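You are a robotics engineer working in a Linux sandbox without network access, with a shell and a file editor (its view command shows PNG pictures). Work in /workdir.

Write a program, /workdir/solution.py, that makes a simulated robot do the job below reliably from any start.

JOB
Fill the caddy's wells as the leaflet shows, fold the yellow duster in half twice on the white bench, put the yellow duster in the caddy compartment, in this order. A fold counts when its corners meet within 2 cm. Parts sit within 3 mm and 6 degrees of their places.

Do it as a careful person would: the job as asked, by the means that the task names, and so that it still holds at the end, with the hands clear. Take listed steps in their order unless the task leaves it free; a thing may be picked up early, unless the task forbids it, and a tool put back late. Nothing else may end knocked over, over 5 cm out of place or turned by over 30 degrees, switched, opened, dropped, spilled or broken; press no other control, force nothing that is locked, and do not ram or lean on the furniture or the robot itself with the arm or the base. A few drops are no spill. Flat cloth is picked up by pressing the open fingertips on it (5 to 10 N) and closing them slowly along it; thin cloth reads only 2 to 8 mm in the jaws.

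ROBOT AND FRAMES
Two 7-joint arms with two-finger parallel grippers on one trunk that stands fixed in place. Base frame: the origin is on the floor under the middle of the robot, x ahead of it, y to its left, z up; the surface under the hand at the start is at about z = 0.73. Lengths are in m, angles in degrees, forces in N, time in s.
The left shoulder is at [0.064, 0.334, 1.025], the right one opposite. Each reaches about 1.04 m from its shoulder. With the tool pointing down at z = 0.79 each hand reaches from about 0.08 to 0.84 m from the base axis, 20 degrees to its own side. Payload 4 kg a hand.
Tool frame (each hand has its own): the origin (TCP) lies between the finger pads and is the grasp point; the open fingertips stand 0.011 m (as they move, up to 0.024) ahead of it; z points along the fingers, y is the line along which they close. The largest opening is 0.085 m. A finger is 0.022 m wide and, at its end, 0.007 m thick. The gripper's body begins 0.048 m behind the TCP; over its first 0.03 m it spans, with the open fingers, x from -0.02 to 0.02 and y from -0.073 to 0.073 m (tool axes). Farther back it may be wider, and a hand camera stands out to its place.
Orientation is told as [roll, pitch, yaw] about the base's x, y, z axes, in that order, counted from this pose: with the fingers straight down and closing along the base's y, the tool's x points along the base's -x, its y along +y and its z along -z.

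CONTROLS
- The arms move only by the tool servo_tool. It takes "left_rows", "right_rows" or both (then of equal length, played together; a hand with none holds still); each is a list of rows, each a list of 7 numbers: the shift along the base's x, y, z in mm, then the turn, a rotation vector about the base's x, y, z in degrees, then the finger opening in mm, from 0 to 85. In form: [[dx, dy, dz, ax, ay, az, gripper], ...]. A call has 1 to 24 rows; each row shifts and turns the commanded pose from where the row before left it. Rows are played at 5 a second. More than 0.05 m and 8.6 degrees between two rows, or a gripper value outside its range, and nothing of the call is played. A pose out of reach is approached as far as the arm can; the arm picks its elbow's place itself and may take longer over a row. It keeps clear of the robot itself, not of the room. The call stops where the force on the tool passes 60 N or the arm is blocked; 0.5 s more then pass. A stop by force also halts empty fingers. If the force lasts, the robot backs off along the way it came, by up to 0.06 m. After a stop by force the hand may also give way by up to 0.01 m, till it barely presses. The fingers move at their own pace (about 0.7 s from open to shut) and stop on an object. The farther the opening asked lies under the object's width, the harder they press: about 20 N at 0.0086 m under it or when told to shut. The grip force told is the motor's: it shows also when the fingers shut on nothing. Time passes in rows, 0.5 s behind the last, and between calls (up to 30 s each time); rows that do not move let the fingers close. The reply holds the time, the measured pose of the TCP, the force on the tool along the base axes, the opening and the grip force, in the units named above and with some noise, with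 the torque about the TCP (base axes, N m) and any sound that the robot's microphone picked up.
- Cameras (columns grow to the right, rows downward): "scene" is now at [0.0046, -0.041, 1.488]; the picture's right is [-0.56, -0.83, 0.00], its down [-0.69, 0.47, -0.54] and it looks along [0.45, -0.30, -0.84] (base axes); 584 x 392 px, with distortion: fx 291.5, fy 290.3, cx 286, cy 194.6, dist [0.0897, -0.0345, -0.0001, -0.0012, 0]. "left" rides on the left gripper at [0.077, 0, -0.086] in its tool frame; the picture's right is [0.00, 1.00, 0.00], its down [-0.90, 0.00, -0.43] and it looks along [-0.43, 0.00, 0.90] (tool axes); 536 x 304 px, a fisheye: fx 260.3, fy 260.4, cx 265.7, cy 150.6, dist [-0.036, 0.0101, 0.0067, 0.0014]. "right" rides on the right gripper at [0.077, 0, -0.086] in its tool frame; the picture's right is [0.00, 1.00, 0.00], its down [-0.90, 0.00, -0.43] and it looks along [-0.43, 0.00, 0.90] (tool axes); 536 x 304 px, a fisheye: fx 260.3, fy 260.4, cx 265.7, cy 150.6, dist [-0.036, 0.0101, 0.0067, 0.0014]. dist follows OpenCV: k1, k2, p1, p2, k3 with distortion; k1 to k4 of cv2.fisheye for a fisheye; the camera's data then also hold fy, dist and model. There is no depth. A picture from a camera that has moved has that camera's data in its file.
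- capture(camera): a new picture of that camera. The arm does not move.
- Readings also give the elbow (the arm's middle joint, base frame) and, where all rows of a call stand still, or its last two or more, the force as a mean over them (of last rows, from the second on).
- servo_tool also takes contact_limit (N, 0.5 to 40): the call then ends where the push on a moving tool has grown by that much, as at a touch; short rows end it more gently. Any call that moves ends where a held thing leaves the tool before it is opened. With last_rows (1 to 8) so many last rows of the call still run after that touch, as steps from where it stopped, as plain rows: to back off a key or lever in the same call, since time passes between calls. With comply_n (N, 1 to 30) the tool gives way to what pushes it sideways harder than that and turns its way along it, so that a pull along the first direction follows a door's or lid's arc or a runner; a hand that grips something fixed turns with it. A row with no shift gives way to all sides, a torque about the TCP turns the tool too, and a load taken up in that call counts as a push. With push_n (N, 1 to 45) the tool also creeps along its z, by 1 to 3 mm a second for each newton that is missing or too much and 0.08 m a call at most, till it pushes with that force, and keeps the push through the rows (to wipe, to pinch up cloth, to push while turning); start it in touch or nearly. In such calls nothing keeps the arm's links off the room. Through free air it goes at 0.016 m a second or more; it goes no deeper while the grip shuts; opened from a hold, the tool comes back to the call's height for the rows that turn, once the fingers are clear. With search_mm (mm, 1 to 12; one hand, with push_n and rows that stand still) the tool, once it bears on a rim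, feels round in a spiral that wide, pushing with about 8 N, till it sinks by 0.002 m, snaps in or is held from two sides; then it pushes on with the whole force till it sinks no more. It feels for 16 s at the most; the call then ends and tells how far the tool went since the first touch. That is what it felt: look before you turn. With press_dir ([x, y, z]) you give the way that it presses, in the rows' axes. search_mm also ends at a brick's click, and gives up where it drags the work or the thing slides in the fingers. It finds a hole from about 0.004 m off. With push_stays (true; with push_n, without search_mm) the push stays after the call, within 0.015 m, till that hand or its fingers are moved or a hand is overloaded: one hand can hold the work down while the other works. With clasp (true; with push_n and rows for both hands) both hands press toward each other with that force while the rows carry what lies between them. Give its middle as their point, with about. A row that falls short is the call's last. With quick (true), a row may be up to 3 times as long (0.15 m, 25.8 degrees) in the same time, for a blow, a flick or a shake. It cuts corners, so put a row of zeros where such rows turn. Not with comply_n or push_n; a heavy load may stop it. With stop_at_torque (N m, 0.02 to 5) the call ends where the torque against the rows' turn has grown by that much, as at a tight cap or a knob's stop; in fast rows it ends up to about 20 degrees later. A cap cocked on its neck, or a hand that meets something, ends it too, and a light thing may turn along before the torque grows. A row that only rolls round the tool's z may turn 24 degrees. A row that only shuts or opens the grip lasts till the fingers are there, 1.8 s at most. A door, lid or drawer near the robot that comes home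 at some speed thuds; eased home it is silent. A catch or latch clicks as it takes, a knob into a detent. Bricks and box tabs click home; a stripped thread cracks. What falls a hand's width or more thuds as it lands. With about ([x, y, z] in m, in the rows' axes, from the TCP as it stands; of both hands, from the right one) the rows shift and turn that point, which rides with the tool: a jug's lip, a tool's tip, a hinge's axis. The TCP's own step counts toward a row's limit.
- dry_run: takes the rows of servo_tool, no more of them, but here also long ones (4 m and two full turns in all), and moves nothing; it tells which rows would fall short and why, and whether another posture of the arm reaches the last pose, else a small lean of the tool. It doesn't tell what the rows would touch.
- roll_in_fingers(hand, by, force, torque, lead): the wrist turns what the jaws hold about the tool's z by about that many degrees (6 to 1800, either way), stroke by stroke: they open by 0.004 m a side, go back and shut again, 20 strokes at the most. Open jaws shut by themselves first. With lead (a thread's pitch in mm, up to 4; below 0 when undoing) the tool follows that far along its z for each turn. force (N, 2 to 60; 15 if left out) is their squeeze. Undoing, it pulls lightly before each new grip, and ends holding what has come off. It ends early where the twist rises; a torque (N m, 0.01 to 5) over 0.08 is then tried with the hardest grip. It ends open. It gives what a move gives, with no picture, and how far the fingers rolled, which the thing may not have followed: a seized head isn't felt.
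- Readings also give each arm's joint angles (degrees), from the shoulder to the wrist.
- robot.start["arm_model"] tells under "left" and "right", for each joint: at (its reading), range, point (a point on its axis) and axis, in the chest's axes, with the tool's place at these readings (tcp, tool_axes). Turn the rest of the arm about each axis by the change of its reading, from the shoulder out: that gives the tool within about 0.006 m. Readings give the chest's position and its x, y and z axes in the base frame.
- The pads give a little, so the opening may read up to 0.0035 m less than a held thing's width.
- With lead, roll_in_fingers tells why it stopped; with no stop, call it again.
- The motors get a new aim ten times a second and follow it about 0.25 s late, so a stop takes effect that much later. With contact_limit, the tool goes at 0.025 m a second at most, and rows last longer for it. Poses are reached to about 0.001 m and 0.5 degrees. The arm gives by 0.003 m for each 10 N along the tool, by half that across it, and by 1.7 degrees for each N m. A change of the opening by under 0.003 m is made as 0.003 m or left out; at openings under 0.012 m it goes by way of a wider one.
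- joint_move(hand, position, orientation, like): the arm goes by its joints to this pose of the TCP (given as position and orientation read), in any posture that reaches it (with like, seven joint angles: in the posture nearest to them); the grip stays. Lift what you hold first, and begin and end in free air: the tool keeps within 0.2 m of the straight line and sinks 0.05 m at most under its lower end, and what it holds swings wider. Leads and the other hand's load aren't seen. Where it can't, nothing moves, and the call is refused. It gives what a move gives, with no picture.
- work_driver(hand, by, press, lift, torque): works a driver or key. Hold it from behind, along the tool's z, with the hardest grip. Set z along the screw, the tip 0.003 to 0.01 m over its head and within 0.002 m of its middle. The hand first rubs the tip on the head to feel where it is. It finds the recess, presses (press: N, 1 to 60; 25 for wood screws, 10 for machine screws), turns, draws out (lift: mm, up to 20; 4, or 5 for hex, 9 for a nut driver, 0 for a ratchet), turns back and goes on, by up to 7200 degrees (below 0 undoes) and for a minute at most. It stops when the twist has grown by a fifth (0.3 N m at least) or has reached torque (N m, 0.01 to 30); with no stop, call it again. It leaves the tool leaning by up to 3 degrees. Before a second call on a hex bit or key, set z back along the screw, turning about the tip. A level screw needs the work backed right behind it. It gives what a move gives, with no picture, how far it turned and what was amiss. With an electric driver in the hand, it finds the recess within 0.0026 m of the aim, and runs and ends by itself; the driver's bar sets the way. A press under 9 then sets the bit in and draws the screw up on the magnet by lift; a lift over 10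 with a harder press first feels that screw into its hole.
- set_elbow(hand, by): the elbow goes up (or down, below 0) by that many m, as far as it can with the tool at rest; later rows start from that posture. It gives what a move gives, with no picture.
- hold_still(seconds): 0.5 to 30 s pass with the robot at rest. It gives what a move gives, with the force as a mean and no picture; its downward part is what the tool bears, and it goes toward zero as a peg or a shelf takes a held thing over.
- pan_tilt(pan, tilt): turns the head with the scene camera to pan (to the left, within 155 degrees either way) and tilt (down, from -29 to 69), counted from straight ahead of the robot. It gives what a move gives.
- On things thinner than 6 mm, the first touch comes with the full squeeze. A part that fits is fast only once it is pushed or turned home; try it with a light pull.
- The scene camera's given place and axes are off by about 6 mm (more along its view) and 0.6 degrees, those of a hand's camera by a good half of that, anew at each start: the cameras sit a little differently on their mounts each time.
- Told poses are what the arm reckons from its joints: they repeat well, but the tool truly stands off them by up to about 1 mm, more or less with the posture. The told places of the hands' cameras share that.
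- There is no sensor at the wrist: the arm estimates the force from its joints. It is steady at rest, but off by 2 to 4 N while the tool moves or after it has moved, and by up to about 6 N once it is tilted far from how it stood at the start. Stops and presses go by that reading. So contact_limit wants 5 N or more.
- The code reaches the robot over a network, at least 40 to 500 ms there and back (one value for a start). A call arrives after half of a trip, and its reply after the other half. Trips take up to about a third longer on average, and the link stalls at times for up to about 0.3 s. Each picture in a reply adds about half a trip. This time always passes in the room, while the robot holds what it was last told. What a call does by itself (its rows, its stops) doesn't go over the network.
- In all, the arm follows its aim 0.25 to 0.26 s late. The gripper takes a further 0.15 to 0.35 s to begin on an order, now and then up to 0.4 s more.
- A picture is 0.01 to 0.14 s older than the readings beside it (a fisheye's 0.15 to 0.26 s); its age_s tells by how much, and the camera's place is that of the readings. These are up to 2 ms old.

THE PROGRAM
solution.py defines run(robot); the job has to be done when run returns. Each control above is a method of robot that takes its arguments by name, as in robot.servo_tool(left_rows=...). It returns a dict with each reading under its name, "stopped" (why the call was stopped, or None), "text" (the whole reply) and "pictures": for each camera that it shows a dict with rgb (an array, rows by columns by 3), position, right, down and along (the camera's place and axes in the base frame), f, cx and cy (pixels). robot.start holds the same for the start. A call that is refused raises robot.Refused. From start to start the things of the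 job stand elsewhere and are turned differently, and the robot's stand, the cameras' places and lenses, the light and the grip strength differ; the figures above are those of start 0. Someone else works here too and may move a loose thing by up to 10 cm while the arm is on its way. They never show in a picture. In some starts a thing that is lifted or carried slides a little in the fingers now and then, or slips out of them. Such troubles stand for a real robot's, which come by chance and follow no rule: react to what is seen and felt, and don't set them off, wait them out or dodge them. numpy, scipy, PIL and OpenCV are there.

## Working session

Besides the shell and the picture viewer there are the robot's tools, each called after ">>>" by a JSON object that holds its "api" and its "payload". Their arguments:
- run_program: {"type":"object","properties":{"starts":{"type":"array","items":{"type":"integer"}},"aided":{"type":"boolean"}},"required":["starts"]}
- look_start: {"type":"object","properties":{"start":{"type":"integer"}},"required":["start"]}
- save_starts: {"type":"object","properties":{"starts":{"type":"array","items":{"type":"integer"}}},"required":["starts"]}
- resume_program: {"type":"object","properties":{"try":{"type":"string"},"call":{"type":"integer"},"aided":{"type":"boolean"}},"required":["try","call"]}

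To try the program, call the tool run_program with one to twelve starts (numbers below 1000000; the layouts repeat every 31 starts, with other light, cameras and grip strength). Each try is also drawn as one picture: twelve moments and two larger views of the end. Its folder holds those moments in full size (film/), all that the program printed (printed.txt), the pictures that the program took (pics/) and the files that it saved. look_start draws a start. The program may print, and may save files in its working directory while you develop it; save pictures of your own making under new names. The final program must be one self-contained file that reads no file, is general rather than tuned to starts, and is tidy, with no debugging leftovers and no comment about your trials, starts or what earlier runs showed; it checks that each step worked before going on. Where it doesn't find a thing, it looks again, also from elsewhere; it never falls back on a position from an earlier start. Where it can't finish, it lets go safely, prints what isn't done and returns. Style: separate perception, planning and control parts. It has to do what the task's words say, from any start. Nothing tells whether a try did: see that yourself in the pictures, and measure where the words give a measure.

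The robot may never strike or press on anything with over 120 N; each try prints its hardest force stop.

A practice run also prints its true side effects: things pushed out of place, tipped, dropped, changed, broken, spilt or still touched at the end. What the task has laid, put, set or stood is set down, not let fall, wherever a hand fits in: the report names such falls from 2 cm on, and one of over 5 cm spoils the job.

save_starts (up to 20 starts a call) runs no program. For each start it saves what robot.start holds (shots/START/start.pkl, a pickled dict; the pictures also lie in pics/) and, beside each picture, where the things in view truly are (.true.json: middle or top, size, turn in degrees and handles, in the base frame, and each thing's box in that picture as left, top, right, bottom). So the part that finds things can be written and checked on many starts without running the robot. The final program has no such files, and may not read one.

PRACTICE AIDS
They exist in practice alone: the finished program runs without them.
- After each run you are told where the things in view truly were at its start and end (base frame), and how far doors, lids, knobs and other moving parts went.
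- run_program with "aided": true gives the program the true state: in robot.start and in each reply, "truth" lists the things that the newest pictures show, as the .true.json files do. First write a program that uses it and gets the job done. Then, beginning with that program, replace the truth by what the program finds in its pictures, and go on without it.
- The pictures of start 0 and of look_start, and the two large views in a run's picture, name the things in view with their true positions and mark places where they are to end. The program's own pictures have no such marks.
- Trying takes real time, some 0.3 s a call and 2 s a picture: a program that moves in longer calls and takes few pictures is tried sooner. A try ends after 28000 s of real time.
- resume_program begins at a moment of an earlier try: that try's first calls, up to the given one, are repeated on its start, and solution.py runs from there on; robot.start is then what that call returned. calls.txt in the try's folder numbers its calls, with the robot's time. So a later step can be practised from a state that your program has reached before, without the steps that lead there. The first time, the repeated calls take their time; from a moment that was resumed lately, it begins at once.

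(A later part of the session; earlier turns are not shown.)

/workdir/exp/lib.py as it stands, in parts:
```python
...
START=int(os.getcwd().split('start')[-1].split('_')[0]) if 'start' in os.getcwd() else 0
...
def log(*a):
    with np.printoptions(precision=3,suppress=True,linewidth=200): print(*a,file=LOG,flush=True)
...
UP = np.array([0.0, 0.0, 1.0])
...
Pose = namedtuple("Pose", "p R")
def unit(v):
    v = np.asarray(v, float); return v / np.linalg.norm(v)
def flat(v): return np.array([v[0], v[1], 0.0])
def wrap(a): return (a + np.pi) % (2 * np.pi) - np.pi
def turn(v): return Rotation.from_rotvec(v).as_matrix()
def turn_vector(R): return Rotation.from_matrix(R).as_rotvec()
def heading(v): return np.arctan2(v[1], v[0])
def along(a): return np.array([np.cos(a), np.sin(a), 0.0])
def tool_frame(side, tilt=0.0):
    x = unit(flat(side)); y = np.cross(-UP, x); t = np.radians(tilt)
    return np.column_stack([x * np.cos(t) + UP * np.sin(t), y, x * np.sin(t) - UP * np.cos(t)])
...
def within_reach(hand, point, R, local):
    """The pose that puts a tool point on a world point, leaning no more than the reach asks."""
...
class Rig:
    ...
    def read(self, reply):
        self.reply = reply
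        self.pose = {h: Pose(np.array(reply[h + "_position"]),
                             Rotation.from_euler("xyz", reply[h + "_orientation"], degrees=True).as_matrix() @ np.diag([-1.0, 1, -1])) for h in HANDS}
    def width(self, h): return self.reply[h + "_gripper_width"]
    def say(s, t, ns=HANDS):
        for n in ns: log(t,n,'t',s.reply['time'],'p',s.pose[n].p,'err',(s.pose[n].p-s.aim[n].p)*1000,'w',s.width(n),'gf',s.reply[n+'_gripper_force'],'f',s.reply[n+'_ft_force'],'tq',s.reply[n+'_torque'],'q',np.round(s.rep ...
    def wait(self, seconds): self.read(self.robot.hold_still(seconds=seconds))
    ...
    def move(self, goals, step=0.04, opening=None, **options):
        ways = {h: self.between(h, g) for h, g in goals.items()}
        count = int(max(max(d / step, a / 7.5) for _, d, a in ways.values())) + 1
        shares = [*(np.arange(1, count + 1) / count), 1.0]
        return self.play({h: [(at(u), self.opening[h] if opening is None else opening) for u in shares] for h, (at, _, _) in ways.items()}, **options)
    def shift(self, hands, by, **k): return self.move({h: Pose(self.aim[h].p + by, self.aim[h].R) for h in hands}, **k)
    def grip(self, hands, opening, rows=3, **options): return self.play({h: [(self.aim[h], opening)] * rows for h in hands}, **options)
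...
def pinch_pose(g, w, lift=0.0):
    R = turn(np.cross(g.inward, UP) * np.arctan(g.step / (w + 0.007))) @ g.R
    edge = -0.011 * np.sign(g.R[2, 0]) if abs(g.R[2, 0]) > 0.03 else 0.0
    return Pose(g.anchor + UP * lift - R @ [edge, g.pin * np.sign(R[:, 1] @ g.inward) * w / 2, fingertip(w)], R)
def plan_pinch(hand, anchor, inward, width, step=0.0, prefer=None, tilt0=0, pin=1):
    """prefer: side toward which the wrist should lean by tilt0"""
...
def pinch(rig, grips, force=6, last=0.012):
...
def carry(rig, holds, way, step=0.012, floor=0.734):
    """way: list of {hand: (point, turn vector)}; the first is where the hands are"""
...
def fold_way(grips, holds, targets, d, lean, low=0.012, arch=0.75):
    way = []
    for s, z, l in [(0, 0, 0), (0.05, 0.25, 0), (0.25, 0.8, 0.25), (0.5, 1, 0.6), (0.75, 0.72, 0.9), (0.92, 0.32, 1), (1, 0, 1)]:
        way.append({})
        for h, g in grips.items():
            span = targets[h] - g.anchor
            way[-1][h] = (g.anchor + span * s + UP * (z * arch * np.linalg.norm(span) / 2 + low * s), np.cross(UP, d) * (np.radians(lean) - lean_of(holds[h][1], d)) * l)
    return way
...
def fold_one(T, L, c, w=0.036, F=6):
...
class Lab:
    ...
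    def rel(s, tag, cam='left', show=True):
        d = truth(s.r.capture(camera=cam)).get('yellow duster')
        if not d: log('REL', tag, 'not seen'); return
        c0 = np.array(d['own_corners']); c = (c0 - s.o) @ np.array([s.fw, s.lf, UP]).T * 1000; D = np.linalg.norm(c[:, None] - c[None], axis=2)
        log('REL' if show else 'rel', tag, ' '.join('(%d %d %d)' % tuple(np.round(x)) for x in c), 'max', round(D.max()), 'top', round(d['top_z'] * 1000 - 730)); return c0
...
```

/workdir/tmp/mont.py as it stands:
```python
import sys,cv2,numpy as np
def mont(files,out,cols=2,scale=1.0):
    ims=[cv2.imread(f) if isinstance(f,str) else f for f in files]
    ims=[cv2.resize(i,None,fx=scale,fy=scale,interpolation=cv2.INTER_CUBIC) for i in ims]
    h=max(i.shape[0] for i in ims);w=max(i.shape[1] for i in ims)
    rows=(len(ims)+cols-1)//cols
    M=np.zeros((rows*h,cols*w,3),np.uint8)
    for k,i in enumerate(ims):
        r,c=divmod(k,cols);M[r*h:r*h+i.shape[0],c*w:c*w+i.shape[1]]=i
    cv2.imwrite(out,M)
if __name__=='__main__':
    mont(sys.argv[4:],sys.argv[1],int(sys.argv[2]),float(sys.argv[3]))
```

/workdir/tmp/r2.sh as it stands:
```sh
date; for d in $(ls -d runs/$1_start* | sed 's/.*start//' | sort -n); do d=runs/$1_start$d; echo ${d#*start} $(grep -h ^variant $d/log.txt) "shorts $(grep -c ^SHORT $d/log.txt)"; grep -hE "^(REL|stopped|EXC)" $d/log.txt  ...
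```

>>> {"api": "run_program", "payload": {"starts": [8,39,70,101,132,163], "aided": true}}

```text
start 8: the program ran to its end; ended at 84 s after 47 calls; force stops 0; side effects: none; picture: runs/020_start8/film.png
truly, at the start (base frame, m): wooden caddy middle [0.442, 0.046, 0.752], turned -43.0 degrees; green wax pot middle [0.493, 0.245, 0.761], turned 19.0 degrees; orange polish bottle middle [0.665, 0.098, 0.777], turned -71.0 degrees; blue polish bottle middle [0.572, 0.162, 0.777], turned 158.0 degrees; white swab tube middle [0.482, 0.335, 0.764], turned 97.0 degrees; red buffing brush middle [0.431, 0.304, 0.766], turned -33.0 degrees; yellow duster middle [0.684, -0.133, 0.73], its own corners [[0.501, -0.131, 0.731], [0.674, -0.31, 0.731], [0.857, -0.137, 0.731], [0.684, 0.041, 0.731]], 100% lying open; white bench top [0.653, 0.049, 0.73], turned -45.0 degrees; caddy compartment top [0.424, 0.027, 0.745], turned -43.0 degrees; polishing project board middle [0.471, 0.077, 0.734], turned -43.0 degrees; polishing kit leaflet middle [0.766, 0.204, 0.863], turned -45.0 degrees
truly, at the end (base frame, m): wooden caddy middle [0.442, 0.046, 0.752], turned -43.0 degrees; green wax pot middle [0.493, 0.245, 0.761], turned 19.0 degrees; orange polish bottle middle [0.665, 0.098, 0.777], turned -71.0 degrees; blue polish bottle middle [0.572, 0.162, 0.777], turned 158.0 degrees; white swab tube middle [0.482, 0.335, 0.764], turned 97.0 degrees; red buffing brush middle [0.431, 0.304, 0.766], turned -33.0 degrees; yellow duster middle [0.589, -0.173, 0.734], its own corners [[0.501, -0.172, 0.732], [0.502, -0.165, 0.732], [0.514, -0.17, 0.745], [0.51, -0.17, 0.731]], 28% lying open; white bench top [0.653, 0.049, 0.73], turned -45.0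 degrees; caddy compartment top [0.424, 0.027, 0.745], turned -43.0 degrees; polishing project board middle [0.471, 0.077, 0.734], turned -43.0 degrees; door lever middle [0.503, 0.66, 1.021], turned to -0.0 degrees (shut 0.0, open 40.0); polishing kit leaflet middle [0.766, 0.204, 0.863], turned -45.0 degrees; light switch rocker middle [0.731, 0.377, 1.193], turned to 7.0 degrees (shut -7.0, open 7.0); door middle [0.298, 0.864, 0.999], turned to 0.0 degrees (shut 0.0, open 100.0)
truly, parts that move: door lever turns from 0 (shut) to 40 (open) degrees: -0 at the start, -0 to -0 on the way, -0 at the end; door turns from 0 (shut) to 100 (open) degrees: 0 at the start, 0 to 0 on the way, 0 at the end; light switch rocker turns from -7 (shut) to 7 (open) degrees: 7 at the start, 7 to 7 on the way, 7 at the end

start 39: the program ran to its end; ended at 86 s after 47 calls; force stops 0; side effects: none; picture: runs/020_start39/film.png
truly, at the start (base frame, m): wooden caddy middle [0.442, 0.046, 0.752], turned -43.0 degrees; green wax pot middle [0.493, 0.245, 0.761], turned 19.0 degrees; orange polish bottle middle [0.665, 0.098, 0.777], turned -71.0 degrees; blue polish bottle middle [0.572, 0.162, 0.777], turned 158.0 degrees; white swab tube middle [0.482, 0.335, 0.764], turned 97.0 degrees; red buffing brush middle [0.431, 0.304, 0.766], turned -33.0 degrees; yellow duster middle [0.684, -0.133, 0.73], its own corners [[0.501, -0.131, 0.731], [0.674, -0.31, 0.731], [0.857, -0.137, 0.731], [0.684, 0.041, 0.731]], 100% lying open; white bench top [0.653, 0.049, 0.73], turned -45.0 degrees; caddy compartment top [0.424, 0.027, 0.745], turned -43.0 degrees; polishing kit leaflet middle [0.766, 0.204, 0.863], turned -45.0 degrees; polishing project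 board middle [0.471, 0.077, 0.734], turned -43.0 degrees; door lever middle [0.503, 0.66, 1.021], turned to -0.0 degrees (shut 0.0, open 40.0)
truly, at the end (base frame, m): wooden caddy middle [0.442, 0.046, 0.752], turned -43.0 degrees; green wax pot middle [0.493, 0.245, 0.761], turned 19.0 degrees; orange polish bottle middle [0.665, 0.098, 0.777], turned -71.0 degrees; blue polish bottle middle [0.572, 0.162, 0.777], turned 158.0 degrees; white swab tube middle [0.482, 0.335, 0.764], turned 97.0 degrees; red buffing brush middle [0.431, 0.304, 0.766], turned -33.0 degrees; yellow duster middle [0.586, -0.173, 0.734], its own corners [[0.503, -0.178, 0.732], [0.498, -0.165, 0.731], [0.509, -0.17, 0.745], [0.511, -0.172, 0.731]], 27% lying open; white bench top [0.653, 0.049, 0.73], turned -45.0 degrees; caddy compartment top [0.424, 0.027, 0.745], turned -43.0 degrees; polishing project board middle [0.471, 0.077, 0.734], turned -43.0 degrees; door lever middle [0.503, 0.66, 1.021], turned to -0.0 degrees (shut 0.0, open 40.0); polishing kit leaflet middle [0.766, 0.204, 0.863], turned -45.0 degrees; light switch rocker middle [0.731, 0.377, 1.193], turned to 7.0 degrees (shut -7.0, open 7.0); door middle [0.298, 0.864, 0.999], turned to 0.0 degrees (shut 0.0, open 100.0)
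truly, parts that move: door lever turns from 0 (shut) to 40 (open) degrees: -0 at the start, -0 to -0 on the way, -0 at the end; door turns from 0 (shut) to 100 (open) degrees: 0 at the start, 0 to 0 on the way, 0 at the end; light switch rocker turns from -7 (shut) to 7 (open) degrees: 7 at the start, 7 to 7 on the way, 7 at the end

start 70: the program ran to its end; ended at 96 s after 49 calls; force stops 0; side effects: none; picture: runs/020_start70/film.png
truly, at the start (base frame, m): wooden caddy middle [0.442, 0.046, 0.752], turned -43.0 degrees; green wax pot middle [0.493, 0.245, 0.761], turned 19.0 degrees; orange polish bottle middle [0.665, 0.098, 0.777], turned -71.0 degrees; blue polish bottle middle [0.572, 0.162, 0.777], turned 158.0 degrees; white swab tube middle [0.482, 0.335, 0.764], turned 97.0 degrees; red buffing brush middle [0.431, 0.304, 0.766], turned -33.0 degrees; yellow duster middle [0.684, -0.133, 0.73], its own corners [[0.501, -0.131, 0.731], [0.674, -0.31, 0.731], [0.857, -0.137, 0.731], [0.684, 0.041, 0.731]], 100% lying open; white bench top [0.653, 0.049, 0.73], turned -45.0 degrees; caddy compartment top [0.424, 0.027, 0.745], turned -43.0 degrees; polishing kit leaflet middle [0.766, 0.204, 0.863], turned -45.0 degrees; polishing project board middle [0.471, 0.077, 0.734], turned -43.0 degrees; door lever middle [0.503, 0.66, 1.021], turned to -0.0 degrees (shut 0.0, open 40.0)
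truly, at the end (base frame, m): wooden caddy middle [0.442, 0.046, 0.752], turned -43.0 degrees; green wax pot middle [0.493, 0.245, 0.761], turned 19.0 degrees; orange polish bottle middle [0.665, 0.098, 0.777], turned -71.0 degrees; blue polish bottle middle [0.572, 0.162, 0.777], turned 158.0 degrees; white swab tube middle [0.482, 0.335, 0.764], turned 97.0 degrees; red buffing brush middle [0.431, 0.304, 0.766], turned -33.0 degrees; yellow duster middle [0.587, -0.172, 0.734], its own corners [[0.496, -0.171, 0.731], [0.503, -0.16, 0.734], [0.522, -0.182, 0.746], [0.504, -0.166, 0.731]], 30% lying open; white bench top [0.653, 0.049, 0.73], turned -45.0 degrees; caddy compartment top [0.424, 0.027, 0.745], turned -43.0 degrees; polishing project board middle [0.471, 0.077, 0.734], turned -43.0 degrees; door lever middle [0.503, 0.66, 1.021], turned to -0.0 degrees (shut 0.0, open 40.0); polishing kit leaflet middle [0.766, 0.204, 0.863], turned -45.0 degrees; light switch rocker middle [0.731, 0.377, 1.193], turned to 7.0 degrees (shut -7.0, open 7.0); door middle [0.298, 0.864, 0.999], turned to 0.0 degrees (shut 0.0, open 100.0)
truly, parts that move: door lever turns from 0 (shut) to 40 (open) degrees: -0 at the start, -0 to -0 on the way, -0 at the end; door turns from 0 (shut) to 100 (open) degrees: 0 at the start, 0 to 0 on the way, 0 at the end; light switch rocker turns from -7 (shut) to 7 (open) degrees: 7 at the start, 7 to 7 on the way, 7 at the end

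start 101: the program ran to its end; ended at 96 s after 47 calls; force stops 0; side effects: none; picture: runs/020_start101/film.png
truly, at the start (base frame, m): wooden caddy middle [0.442, 0.046, 0.752], turned -43.0 degrees; green wax pot middle [0.493, 0.245, 0.761], turned 19.0 degrees; orange polish bottle middle [0.665, 0.098, 0.777], turned -71.0 degrees; blue polish bottle middle [0.572, 0.162, 0.777], turned 158.0 degrees; white swab tube middle [0.482, 0.335, 0.764], turned 97.0 degrees; red buffing brush middle [0.431, 0.304, 0.766], turned -33.0 degrees; yellow duster middle [0.684, -0.133, 0.73], its own corners [[0.501, -0.131, 0.731], [0.674, -0.31, 0.731], [0.857, -0.137, 0.731], [0.684, 0.041, 0.731]], 100% lying open; white bench top [0.653, 0.049, 0.73], turned -45.0 degrees; caddy compartment top [0.424, 0.027, 0.745], turned -43.0 degrees; polishing project board middle [0.471, 0.077, 0.734], turned -43.0 degrees; polishing kit leaflet middle [0.766, 0.204, 0.863], turned -45.0 degrees; door lever middle [0.503, 0.66, 1.021], turned to -0.0 degrees (shut 0.0, open 40.0)
truly, at the end (base frame, m): wooden caddy middle [0.442, 0.046, 0.752], turned -43.0 degrees; green wax pot middle [0.493, 0.245, 0.761], turned 19.0 degrees; orange polish bottle middle [0.665, 0.098, 0.777], turned -71.0 degrees; blue polish bottle middle [0.572, 0.162, 0.777], turned 158.0 degrees; white swab tube middle [0.482, 0.335, 0.764], turned 97.0 degrees; red buffing brush middle [0.431, 0.304, 0.766], turned -33.0 degrees; yellow duster middle [0.673, -0.264, 0.735], its own corners [[0.699, -0.35, 0.735], [0.683, -0.359, 0.733], [0.695, -0.357, 0.731], [0.568, -0.274, 0.731]], 35% lying open; white bench top [0.653, 0.049, 0.73], turned -45.0 degrees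; caddy compartment top [0.424, 0.027, 0.745], turned -43.0 degrees; door lever middle [0.503, 0.66, 1.021], turned to -0.0 degrees (shut 0.0, open 40.0); light switch rocker middle [0.731, 0.377, 1.193], turned to 7.0 degrees (shut -7.0, open 7.0); primer can middle [1.021, -0.007, 0.809], turned -60.0 degrees; silicone tub middle [1.134, -0.149, 0.78], turned -31.0 degrees; polishing project board middle [0.471, 0.077, 0.734], turned -43.0 degrees; door middle [0.298, 0.864, 0.999], turned to 0.0 degrees (shut 0.0, open 100.0)
truly, parts that move: door lever turns from 0 (shut) to 40 (open) degrees: -0 at the start, -0 to -0 on the way, -0 at the end; door turns from 0 (shut) to 100 (open) degrees: 0 at the start, 0 to 0 on the way, 0 at the end; light switch rocker turns from -7 (shut) to 7 (open) degrees: 7 at the start, 7 to 7 on the way, 7 at the end

start 132: the program ran to its end; ended at 92 s after 49 calls; force stops 0; side effects: none; picture: runs/020_start132/film.png
truly, at the start (base frame, m): wooden caddy middle [0.442, 0.046, 0.752], turned -43.0 degrees; green wax pot middle [0.493, 0.245, 0.761], turned 19.0 degrees; orange polish bottle middle [0.665, 0.098, 0.777], turned -71.0 degrees; blue polish bottle middle [0.572, 0.162, 0.777], turned 158.0 degrees; white swab tube middle [0.482, 0.335, 0.764], turned 97.0 degrees; red buffing brush middle [0.431, 0.304, 0.766], turned -33.0 degrees; yellow duster middle [0.684, -0.133, 0.73], its own corners [[0.501, -0.131, 0.731], [0.674, -0.31, 0.731], [0.857, -0.137, 0.731], [0.684, 0.041, 0.731]], 100% lying open; white bench top [0.653, 0.049, 0.73], turned -45.0 degrees; caddy compartment top [0.424, 0.027, 0.745], turned -43.0 degrees; polishing project board middle [0.471, 0.077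, 0.734], turned -43.0 degrees; polishing kit leaflet middle [0.766, 0.204, 0.863], turned -45.0 degrees; door lever middle [0.502, 0.66, 1.021], turned to -0.0 degrees (shut 0.0, open 40.0)
truly, at the end (base frame, m): wooden caddy middle [0.442, 0.046, 0.752], turned -43.0 degrees; green wax pot middle [0.493, 0.245, 0.761], turned 19.0 degrees; orange polish bottle middle [0.665, 0.098, 0.777], turned -71.0 degrees; blue polish bottle middle [0.572, 0.162, 0.777], turned 158.0 degrees; white swab tube middle [0.482, 0.335, 0.764], turned 97.0 degrees; red buffing brush middle [0.431, 0.304, 0.766], turned -33.0 degrees; yellow duster middle [0.576, -0.162, 0.734], its own corners [[0.492, -0.165, 0.732], [0.488, -0.151, 0.731], [0.499, -0.155, 0.743], [0.5, -0.161, 0.731]], 28% lying open; white bench top [0.653, 0.049, 0.73], turned -45.0 degrees; caddy compartment top [0.424, 0.027, 0.745], turned -43.0 degrees; polishing project board middle [0.471, 0.077, 0.734], turned -43.0 degrees; door lever middle [0.502, 0.66, 1.021], turned to -0.0 degrees (shut 0.0, open 40.0); polishing kit leaflet middle [0.766, 0.204, 0.863], turned -45.0 degrees; light switch rocker middle [0.731, 0.377, 1.193], turned to 7.0 degrees (shut -7.0, open 7.0); door middle [0.298, 0.864, 0.999], turned to 0.0 degrees (shut 0.0, open 100.0)
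truly, parts that move: door lever turns from 0 (shut) to 40 (open) degrees: -0 at the start, -0 to -0 on the way, -0 at the end; door turns from 0 (shut) to 100 (open) degrees: 0 at the start, 0 to 0 on the way, 0 at the end; light switch rocker turns from -7 (shut) to 7 (open) degrees: 7 at the start, 7 to 7 on the way, 7 at the end

start 163: the program ran to its end; ended at 85 s after 47 calls; force stops 0; side effects: none; picture: runs/020_start163/film.png
truly, at the start (base frame, m): wooden caddy middle [0.442, 0.046, 0.752], turned -43.0 degrees; green wax pot middle [0.493, 0.245, 0.761], turned 19.0 degrees; orange polish bottle middle [0.665, 0.098, 0.777], turned -71.0 degrees; blue polish bottle middle [0.572, 0.162, 0.777], turned 158.0 degrees; white swab tube middle [0.482, 0.335, 0.764], turned 97.0 degrees; red buffing brush middle [0.431, 0.304, 0.766], turned -33.0 degrees; yellow duster middle [0.684, -0.133, 0.73], its own corners [[0.501, -0.131, 0.731], [0.674, -0.31, 0.731], [0.857, -0.137, 0.731], [0.684, 0.041, 0.731]], 100% lying open; white bench top [0.653, 0.049, 0.73], turned -45.0 degrees; caddy compartment top [0.424, 0.027, 0.745], turned -43.0 degrees; polishing kit leaflet middle [0.766, 0.204, 0.863], turned -45.0 degrees; polishing project board middle [0.471, 0.077, 0.734], turned -43.0 degrees; door lever middle [0.503, 0.66, 1.021], turned to -0.0 degrees (shut 0.0, open 40.0)
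truly, at the end (base frame, m): wooden caddy middle [0.442, 0.046, 0.752], turned -43.0 degrees; green wax pot middle [0.493, 0.245, 0.761], turned 19.0 degrees; orange polish bottle middle [0.665, 0.098, 0.777], turned -71.0 degrees; blue polish bottle middle [0.572, 0.162, 0.777], turned 158.0 degrees; white swab tube middle [0.482, 0.335, 0.764], turned 97.0 degrees; red buffing brush middle [0.431, 0.304, 0.766], turned -33.0 degrees; yellow duster middle [0.674, -0.262, 0.735], its own corners [[0.696, -0.352, 0.735], [0.689, -0.357, 0.733], [0.701, -0.351, 0.731], [0.562, -0.267, 0.731]], 36% lying open; white bench top [0.653, 0.049, 0.73], turned -45.0 degrees; caddy compartment top [0.424, 0.027, 0.745], turned -43.0 degrees; door lever middle [0.503, 0.66, 1.021], turned to -0.0 degrees (shut 0.0, open 40.0); light switch rocker middle [0.731, 0.377, 1.193], turned to 7.0 degrees (shut -7.0, open 7.0); primer can middle [1.021, -0.007, 0.809], turned -60.0 degrees; polishing project board middle [0.471, 0.077, 0.734], turned -43.0 degrees; silicone tub middle [1.134, -0.149, 0.78], turned -31.0 degrees; door middle [0.298, 0.864, 0.999], turned to 0.0 degrees (shut 0.0, open 100.0)
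truly, parts that move: door lever turns from 0 (shut) to 40 (open) degrees: -0 at the start, -0 to -0 on the way, -0 at the end; door turns from 0 (shut) to 100 (open) degrees: 0 at the start, 0 to 0 on the way, 0 at the end; light switch rocker turns from -7 (shut) to 7 (open) degrees: 7 at the start, 7 to 7 on the way, 7 at the end
```

```bash
cd /workdir; bash tmp/r2.sh 020
```

```text
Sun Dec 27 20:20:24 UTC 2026
8 variant 1 0.034 0.06 30 8 0.012 shorts 0
  flanks [111. 104. 108. 110.]
  fold1 (-265 -56 2) (-264 -305 3) (-259 -304 1) (-257 -59 1) max 250 top 13
  pinched2 (-265 -56 1) (-250 -301 4) (-244 -296 1) (-256 -58 1) max 245 top 21
  w [(4.0, 28)]
  over (-264 -49 2) (-252 -158 83) (-250 -155 77) (-256 -54 1) max 136 top 83
  down2 (-264 -49 2) (-252 -106 31) (-247 -103 24) (-256 -54 1) max 65 top 32
  open (-264 -49 2) (-259 -66 35) (-252 -80 33) (-256 -54 1) max 45 top 35
  fold2 (-264 -49 2) (-258 -45 2) (-253 -57 15) (-256 -54 1) max 18 top 20
39 variant 1 0.034 0.06 0 8 0.012 shorts 0
  flanks [111. 104. 110. 111.]
  fold1 (-265 -57 1) (-264 -307 3) (-260 -303 1) (-256 -59 1) max 250 top 13
  pinched2 (-265 -57 1) (-250 -301 5) (-247 -296 1) (-255 -58 1) max 244 top 21
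  w [(4.0, 37)]
  over (-265 -50 1) (-253 -165 70) (-249 -161 66) (-255 -52 1) max 135 top 82
  down2 (-267 -54 1) (-255 -112 17) (-251 -107 11) (-257 -56 1) max 61 top 32
  open (-267 -54 1) (-264 -86 33) (-256 -93 30) (-257 -56 1) max 50 top 41
  fold2 (-267 -54 2) (-261 -42 1) (-257 -53 15) (-257 -56 1) max 18 top 21
70 variant 1 0.048 0.06 30 8 0.015 shorts 0
  flanks [110. 104. 108. 111.]
  fold1 (-264 -57 2) (-265 -306 3) (-260 -304 1) (-257 -59 1) max 250 top 12
  pinched2 (-265 -52 1) (-252 -262 32) (-237 -285 6) (-256 -52 1) max 235 top 33
  w [(9.1, 40)]
  over (-265 -47 1) (-255 -149 70) (-254 -156 65) (-256 -48 1) max 127 top 87
  down2 (-267 -45 1) (-255 -105 27) (-255 -107 23) (-257 -47 1) max 68 top 37
  open (-267 -45 1) (-260 -89 33) (-256 -89 27) (-257 -47 1) max 55 top 33
  fold2 (-267 -45 1) (-254 -42 4) (-256 -71 16) (-257 -47 1) max 32 top 26
101 variant -1 0.034 0.06 15 8 0.012 shorts 0
  flanks [111. 104. 107. 112.]
  fold1 (-264 -54 2) (-264 -304 3) (-259 -301 1) (-257 -57 1) max 250 top 13
  pinched2 (-253 -64 4) (-267 -308 3) (-257 -315 1) (-250 -76 1) max 252 top 17
  w [(2.1, 35)]
  over (-260 -206 77) (-267 -308 3) (-257 -315 1) (-276 -150 1) max 166 top 82
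  down2 (-259 -257 25) (-267 -310 3) (-257 -317 1) (-281 -168 3) max 151 top 39
  open (-257 -306 21) (-267 -310 3) (-257 -317 1) (-287 -168 1) max 151 top 30
  fold2 (-250 -315 5) (-267 -310 3) (-257 -317 1) (-288 -168 1) max 152 top 29
132 variant 1 0.034 0.05 30 12 0.02 shorts 2
  flanks [109. 105. 107. 111.]
  fold1 (-265 -56 1) (-265 -306 3) (-261 -303 1) (-256 -58 1) max 250 top 13
stopped fell short
  pinched2 (-264 -53 1) (-250 -298 9) (-245 -294 1) (-255 -54 1) max 245 top 20
  w [(4.3, 20)]
stopped fell short
  over (-265 -37 1) (-251 -152 79) (-248 -149 74) (-257 -40 1) max 139 top 80
  down2 (-265 -37 1) (-250 -95 39) (-246 -93 34) (-257 -40 1) max 70 top 39
  open (-266 -37 1) (-261 -71 38) (-255 -72 36) (-257 -40 1) max 51 top 38
  fold2 (-265 -37 2) (-258 -25 1) (-253 -35 13) (-257 -40 1) max 17 top 21
163 variant -1 0.036 0.07 0 12 0.008 shorts 0
  flanks [112. 104. 109. 110.]
  fold1 (-264 -57 2) (-262 -307 3) (-249 -308 1) (-258 -60 1) max 251 top 15
  pinched2 (-258 -77 6) (-262 -312 3) (-249 -315 1) (-255 -84 1) max 239 top 19
  w [(2.1, 38)]
  over (-256 -211 68) (-262 -313 3) (-249 -317 1) (-273 -143 1) max 176 top 79
  down2 (-256 -262 14) (-262 -313 3) (-249 -317 1) (-276 -151 1) max 168 top 31
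  open (-257 -284 27) (-262 -313 3) (-249 -317 1) (-288 -159 1) max 162 top 30
  fold2 (-253 -314 5) (-262 -313 3) (-249 -317 1) (-288 -159 1) max 162 top 29
```

```bash
cd /workdir; python3 - <<'E'
import cv2,glob,numpy as np
R=[]
for s in (8,39,101):
    F=sorted(glob.glob(f'/workdir/runs/020_start{s}/pics/*_right.png'))[-5:]
    R.append(np.hstack([cv2.imread(f)[0:290,110:430] for f in F]))
cv2.imwrite('/workdir/tmp/m.png',np.vstack(R))
E
grep -hE "^(pinch |pressed|sink|gathered|firm)" runs/020_start{8,101}/log.txt | cut -c1-140 | sed -n '8,12p;20,24p'
```

```text
pinch right 0.0
pressed right t 61.2 p [ 0.718 -0.302  0.752] err [ 0.583 -0.466  2.4  ] w 0.0488 gf 1.4 f [-0.3, 0.8, 8.4] tq [-0.21, 0.15, 0.07] q [ -2  6
sink {'right': np.float64(-0.003123824180700494)}
gathered right t 68.3 p [ 0.709 -0.293  0.755] err [ 3.029 -2.178  2.487] w 0.0116 gf 1.9 f [4.4, -0.6, 5.7] tq [-0.25, 0.22, 0.03] q [ -3  
firm right t 72.0 p [ 0.702 -0.286  0.755] err [ 0.66  -0.033 -0.913] w 0.004 gf 28.1 f [2.2, -1.0, 2.0] tq [0.29, 0.23, 0.04] q [ -2  66 -1
pinch right 0.0
pressed right t 68.3 p [ 0.558 -0.141  0.752] err [ 0.092 -0.262  2.4  ] w 0.0489 gf 1.8 f [-1.9, 0.0, 8.5] tq [-0.21, 0.09, 0.15] q [18 50 
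sink {'right': np.float64(-0.003123824180700494)}
gathered right t 77.5 p [ 0.57  -0.152  0.755] err [1.163 0.366 2.287] w 0.0104 gf 0.0 f [1.1, 0.6, 7.7] tq [-0.24, -0.03, 0.04] q [20 49 -3
firm right t 81.6 p [ 0.573 -0.158  0.755] err [-0.162 -0.873 -1.013] w 0.0021 gf 35.2 f [0.8, 0.9, 2.9] tq [-0.31, -0.13, 0.05] q [20 50 -3
```

View /workdir/tmp/m.png

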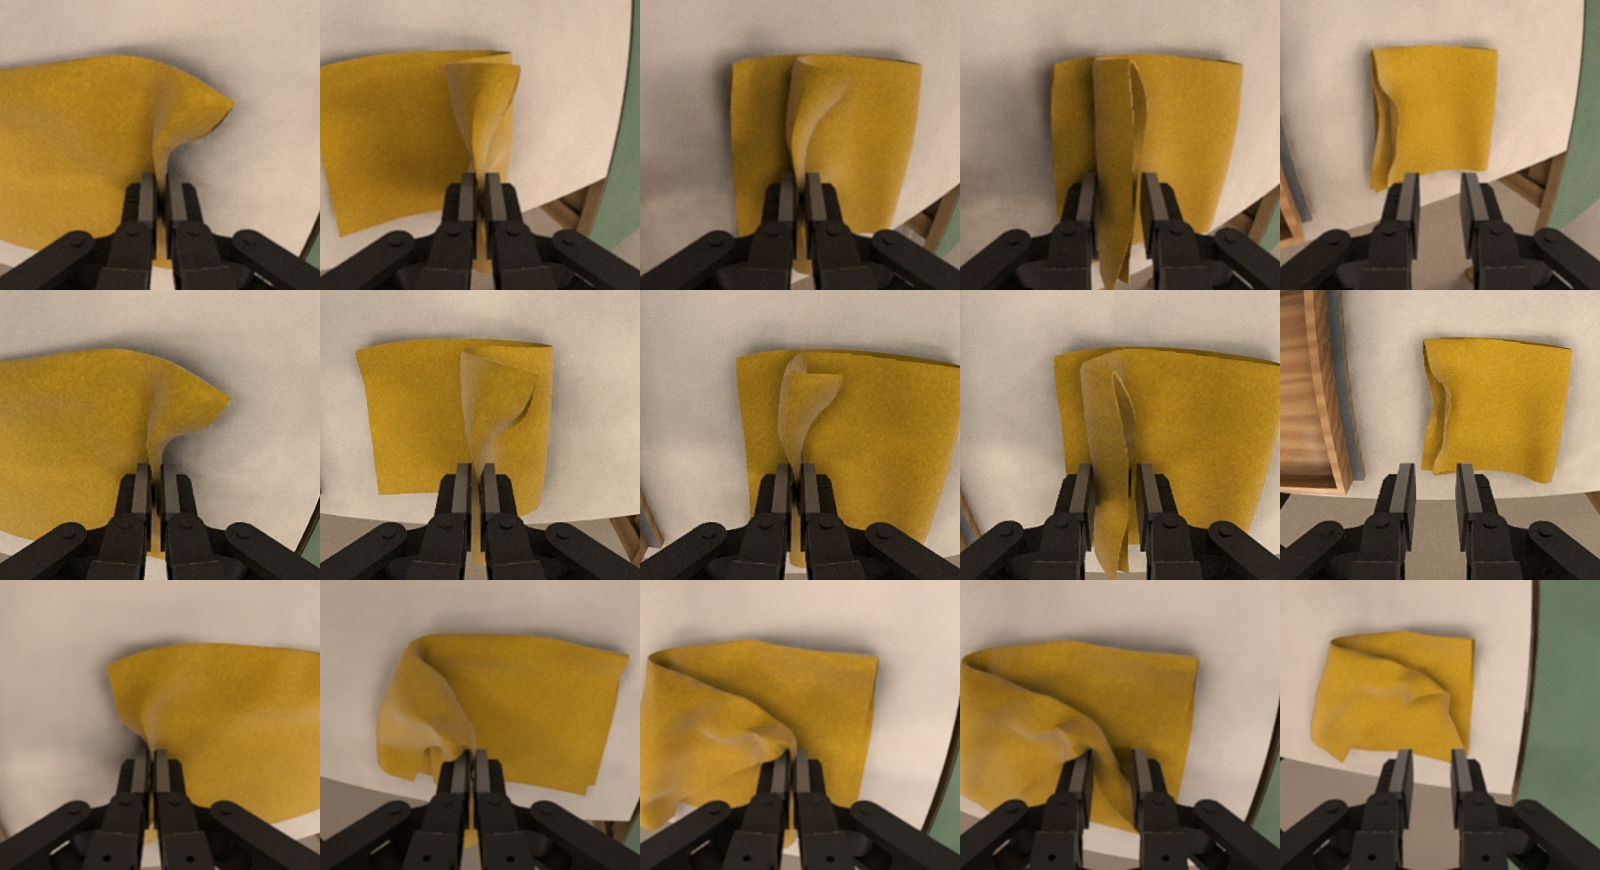

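```bash
cd /workdir; tail -3 runs/020_start8/calls.txt | cut -c1-150
cat > exp/e18.py <<'E'
class Lab2(Lab):
    def __init__(s,robot,o,yaw):
        s.r=robot; s.o=np.array(o); s.fw=along(np.radians(yaw+90)); s.lf=np.cross(UP,s.fw)
def run2(robot):
    T=Rig(robot); L=Lab2(robot,[0.653,0.049,0.73],-45); h='right'
    c=L.rel('now',h); T.wait(8); c=L.rel('waited',h)
    m=c.mean(0); m[2]=0.73; R=T.aim[h].R
    T.move({h:Pose(m+L.lf*0.07+L.fw*0.06+UP*0.06,tool_frame(-L.lf,0))},opening=0.085); L.rel('look',h)
    T.move({h:Pose(m+L.lf*0.07+L.fw*0.06+UP*0.06,tool_frame(L.fw,0))},opening=0.0)
    at=lambda s,z:Pose(m+L.lf*s+L.fw*0.03+UP*(z+0.0245),tool_frame(L.fw))
    T.move({h:at(0,0.04)}); T.move({h:at(-0.035,0.04)}); T.move({h:at(-0.035,0.008)},step=0.01); T.move({h:at(-0.005,0.008)},step=0.005); L.rel('stroke',h)
    T.move({h:at(-0.005,0.003)},step=0.005); T.wait(1); T.say('p',[h]); L.rel('press',h); T.move({h:at(-0.005,0.06)},step=0.02); T.wait(1); L.rel('up',h)
E
cat exp/lib.py exp/e18.py > solution.py
```

```text
45 82.7 s servo_tool
46 84.3 s servo_tool
47 84.4 s capture
```

>>> {"api": "resume_program", "payload": {"try": "020_start8", "call": 46, "aided": true}}

```text
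start 8: the program ran to its end; ended at 112 s after 17 calls; force stops 0; side effects: none; picture: runs/021_start8/film.png
truly, at the start (base frame, m): wooden caddy middle [0.442, 0.046, 0.752], turned -43.0 degrees; green wax pot middle [0.493, 0.245, 0.761], turned 19.0 degrees; orange polish bottle middle [0.665, 0.098, 0.777], turned -71.0 degrees; blue polish bottle middle [0.572, 0.162, 0.777], turned 158.0 degrees; white swab tube middle [0.482, 0.335, 0.764], turned 97.0 degrees; red buffing brush middle [0.431, 0.304, 0.766], turned -33.0 degrees; yellow duster middle [0.684, -0.133, 0.73], its own corners [[0.501, -0.131, 0.731], [0.674, -0.31, 0.731], [0.857, -0.137, 0.731], [0.684, 0.041, 0.731]], 100% lying open; white bench top [0.653, 0.049, 0.73], turned -45.0 degrees; caddy compartment top [0.424, 0.027, 0.745], turned -43.0 degrees; polishing project board middle [0.471, 0.077, 0.734], turned -43.0 degrees; polishing kit leaflet middle [0.766, 0.204, 0.863], turned -45.0 degrees
truly, at the end (base frame, m): wooden caddy middle [0.442, 0.046, 0.752], turned -43.0 degrees; green wax pot middle [0.493, 0.245, 0.761], turned 19.0 degrees; orange polish bottle middle [0.665, 0.098, 0.777], turned -71.0 degrees; blue polish bottle middle [0.572, 0.162, 0.777], turned 158.0 degrees; white swab tube middle [0.482, 0.335, 0.764], turned 97.0 degrees; red buffing brush middle [0.431, 0.304, 0.766], turned -33.0 degrees; yellow duster middle [0.587, -0.172, 0.734], its own corners [[0.501, -0.173, 0.732], [0.5, -0.166, 0.731], [0.509, -0.166, 0.735], [0.51, -0.171, 0.731]], 27% lying open; white bench top [0.653, 0.049, 0.73], turned -45.0 degrees; caddy compartment top [0.424, 0.027, 0.745], turned -43.0 degrees; polishing project board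 middle [0.471, 0.077, 0.734], turned -43.0 degrees; door lever middle [0.503, 0.66, 1.021], turned to -0.0 degrees (shut 0.0, open 40.0); polishing kit leaflet middle [0.766, 0.204, 0.863], turned -45.0 degrees; light switch rocker middle [0.731, 0.377, 1.193], turned to 7.0 degrees (shut -7.0, open 7.0); door middle [0.298, 0.864, 0.999], turned to 0.0 degrees (shut 0.0, open 100.0)
truly, parts that move: door lever turns from 0 (shut) to 40 (open) degrees: -0 at the start, -0 to -0 on the way, -0 at the end; door turns from 0 (shut) to 100 (open) degrees: 0 at the start, 0 to 0 on the way, 0 at the end; light switch rocker turns from -7 (shut) to 7 (open) degrees: 7 at the start, 7 to 7 on the way, 7 at the end
```

```bash
cd /workdir; d=$(ls -d runs/021*); echo $d; cut -c1-130 $d/log.txt; python3 tmp/mont.py tmp/m.png 3 1 $(ls $d/pics/*.png | tail -6)
```

```text
runs/021_start8
REL now (-264 -49 2) (-258 -45 2) (-253 -57 15) (-256 -54 1) max 18 top 20
REL waited (-264 -49 2) (-258 -45 2) (-253 -57 15) (-256 -54 1) max 18 top 20
REL look (-264 -49 2) (-258 -45 2) (-253 -57 15) (-256 -54 1) max 18 top 20
REL stroke (-264 -49 2) (-260 -43 1) (-255 -49 3) (-256 -54 1) max 11 top 20
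p right t 108.8 p [ 0.531 -0.151  0.757] err [ 0.001  0.072 -0.4  ] w 0.0 gf 22.7 f [1.4, 0.2, 0.3] tq [0.02, 0.12, -0.02] q [15 4
REL press (-264 -49 2) (-260 -44 1) (-255 -48 3) (-257 -54 0) max 11 top 19
REL up (-264 -49 2) (-260 -44 1) (-254 -50 5) (-257 -54 1) max 11 top 19
```

View /workdir/tmp/m.png

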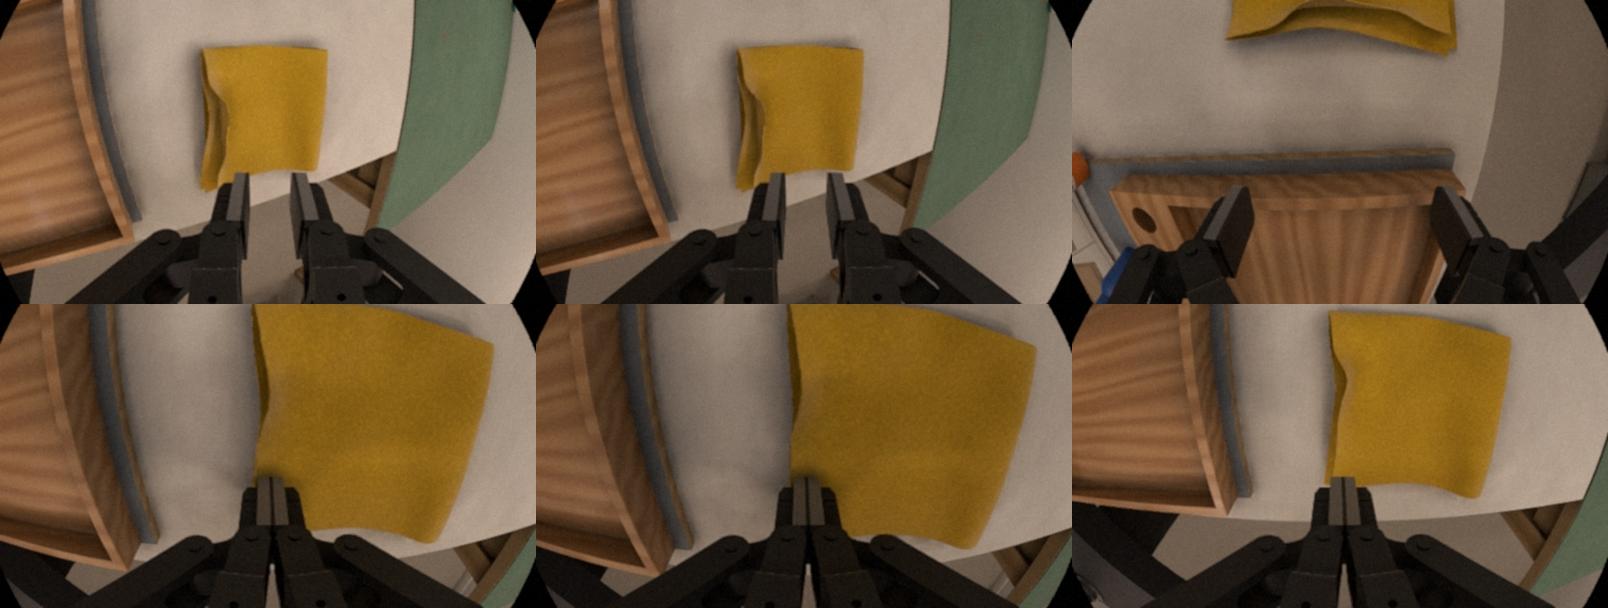

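```bash
cd /workdir
cat > exp/e19.py <<'E'
def stroke(T,h,p,d,side,z=0.007,back=0.045,ahead=0.008):
    at=lambda s,z:within_reach(h,flat(p+d*s)+UP*(0.73+z),tool_frame(side),np.array([0,0,0.0245]))
    T.move({h:at(-back,0.04)},opening=0.0); T.move({h:at(-back,z+0.003)},step=0.012); T.move({h:at(-back+0.015,z)},step=0.006); T.move({h:at(ahead,z)},step=0.006); T.move({h:at(ahead,0.04)},step=0.015)
def run2(robot):
    T=Rig(robot); L=Lab(robot); c=np.array(L.tr['yellow duster']['own_corners']); Z=np.zeros(3)
    i=START//31
    sa,sb,F,G3=[(0.0004,0.001,8,0.035),(0.001,0.0015,8,0.045),(0.0015,0.0004,8,0.055),(0.001,0.0004,16,0.035),(0.0015,0.001,16,0.045),(0.0004,0.0015,16,0.028)][i%6]; G=0.034
    log('variant',sa,sb,F,G3)
    c=fold_one(T,L,c); h='right'
    for sg,step in ((-1,sa),(1,sb),(1,0.002)):
        ends=[[1,2],[0,3]][::sg]
        far,near=c[ends[0]].mean(0),c[ends[1]].mean(0); far[2]=near[2]=0.732; d=unit(near-far); e=np.cross(UP,d); e*=np.sign(e@-L.fw); K=far-e*0.119+d*0.002; w=G+0.014
        grips={h:plan_pinch(h,K+e*0.06+d*G,d,w,step)}
        T.move({h:pinch_pose(grips[h],w,0.08)})
        H=pinch(T,grips,F); c1=L.rel('pinched2',h,False); log('REL w',sg,step,round(T.width(h)*1000,1),round(T.reply[h+'_gripper_force']),'other end moved',((c1-c)[ends[1]]@d*1000).round(),'own',((c1-c)[ends[0]]@d*1000).round())
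        if sg==1 and T.width(h)>0.0032: break
        T.shift([h],UP*0.003); T.grip([h],0.02); T.shift([h],-d*0.03+UP*0.005,step=0.008); T.shift([h],UP*0.04); stroke(T,h,K+e*0.06,-d,L.fw,z=0.005,back=0.05); c=L.rel('un',h)
    hands=list(grips); m=np.mean([g.anchor for g in grips.values()],0)
    span=(near-m)@d-G; tg={h:g.anchor+d*span for h,g in grips.items()}
    way=fold_way(grips,H,tg,d,15,low=0.012,arch=0.9)
    carry(T,H,way[:5]); c1=L.rel('over',h,False)
    sh=flat(c1[ends[1]].mean(0)-near); way=[way[4]]+[{h:(p+sh,r) for h,(p,r) in x.items()} for x in way[5:]]
    carry(T,H,way,step=0.008)
    T.grip(hands,0.02)
    T.shift(hands,d*0.03+UP*0.012,step=0.008); T.shift(hands,UP*0.04,step=0.02); c=L.rel('fold2',h)
    m=c[[0,3]].mean(0)
    for s in (0.06,0.018): stroke(T,h,m-e*s,d,L.fw)
    c=L.rel('stroked',h)
    K=c[[0,3]].mean(0)-e*0.06-d*0.122; K[2]=0.734
    g=plan_pinch(h,K+d*G3,d,G3+0.018,0.003); grips={h:g}
    T.move({h:pinch_pose(g,g.width,0.06)}); robot.capture(camera=h)
    H=pinch(T,grips,8); L.rel('pinched3',h); log('REL w3',round(T.width(h)*1000,1),round(T.reply[h+'_gripper_force']))
    cc=L.tr['caddy compartment']; o=np.array(cc['top']); v=along(np.radians(cc['yaw'])); v*=np.sign(v@-d); a=wrap(heading(v)-heading(-d))
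    carry(T,H,[{h:(g.anchor,Z)},{h:(g.anchor+UP*0.02,Z)}],step=0.004)
    P=lambda s,z,l=0:{h:(flat(o+v*s)+UP*z,turn_vector(turn(np.cross(UP,v)*l)@turn(UP*a)))}
    carry(T,H,[{h:(g.anchor+UP*0.02,Z)},{h:(g.anchor+UP*0.13+d*0.05,Z)},P(0.1,0.90),P(-0.16,0.90),P(-0.16,0.845)]); L.rel('hang3',h); robot.capture(camera='scene')
    carry(T,H,[P(-0.16,0.845),P(-0.10,0.83),P(-0.02,0.79,0.15),P(0.035,0.757,0.25)]); L.rel('down3',h)
    T.grip([h],0.025); T.shift([h],v*0.02+UP*0.008,step=0.008); T.shift([h],UP*0.10,step=0.02); L.rel('end',h)
E
cat exp/lib.py exp/e19.py > solution.py; python3 -c "import ast;ast.parse(open('solution.py').read())"
```

```text
(no output)
```

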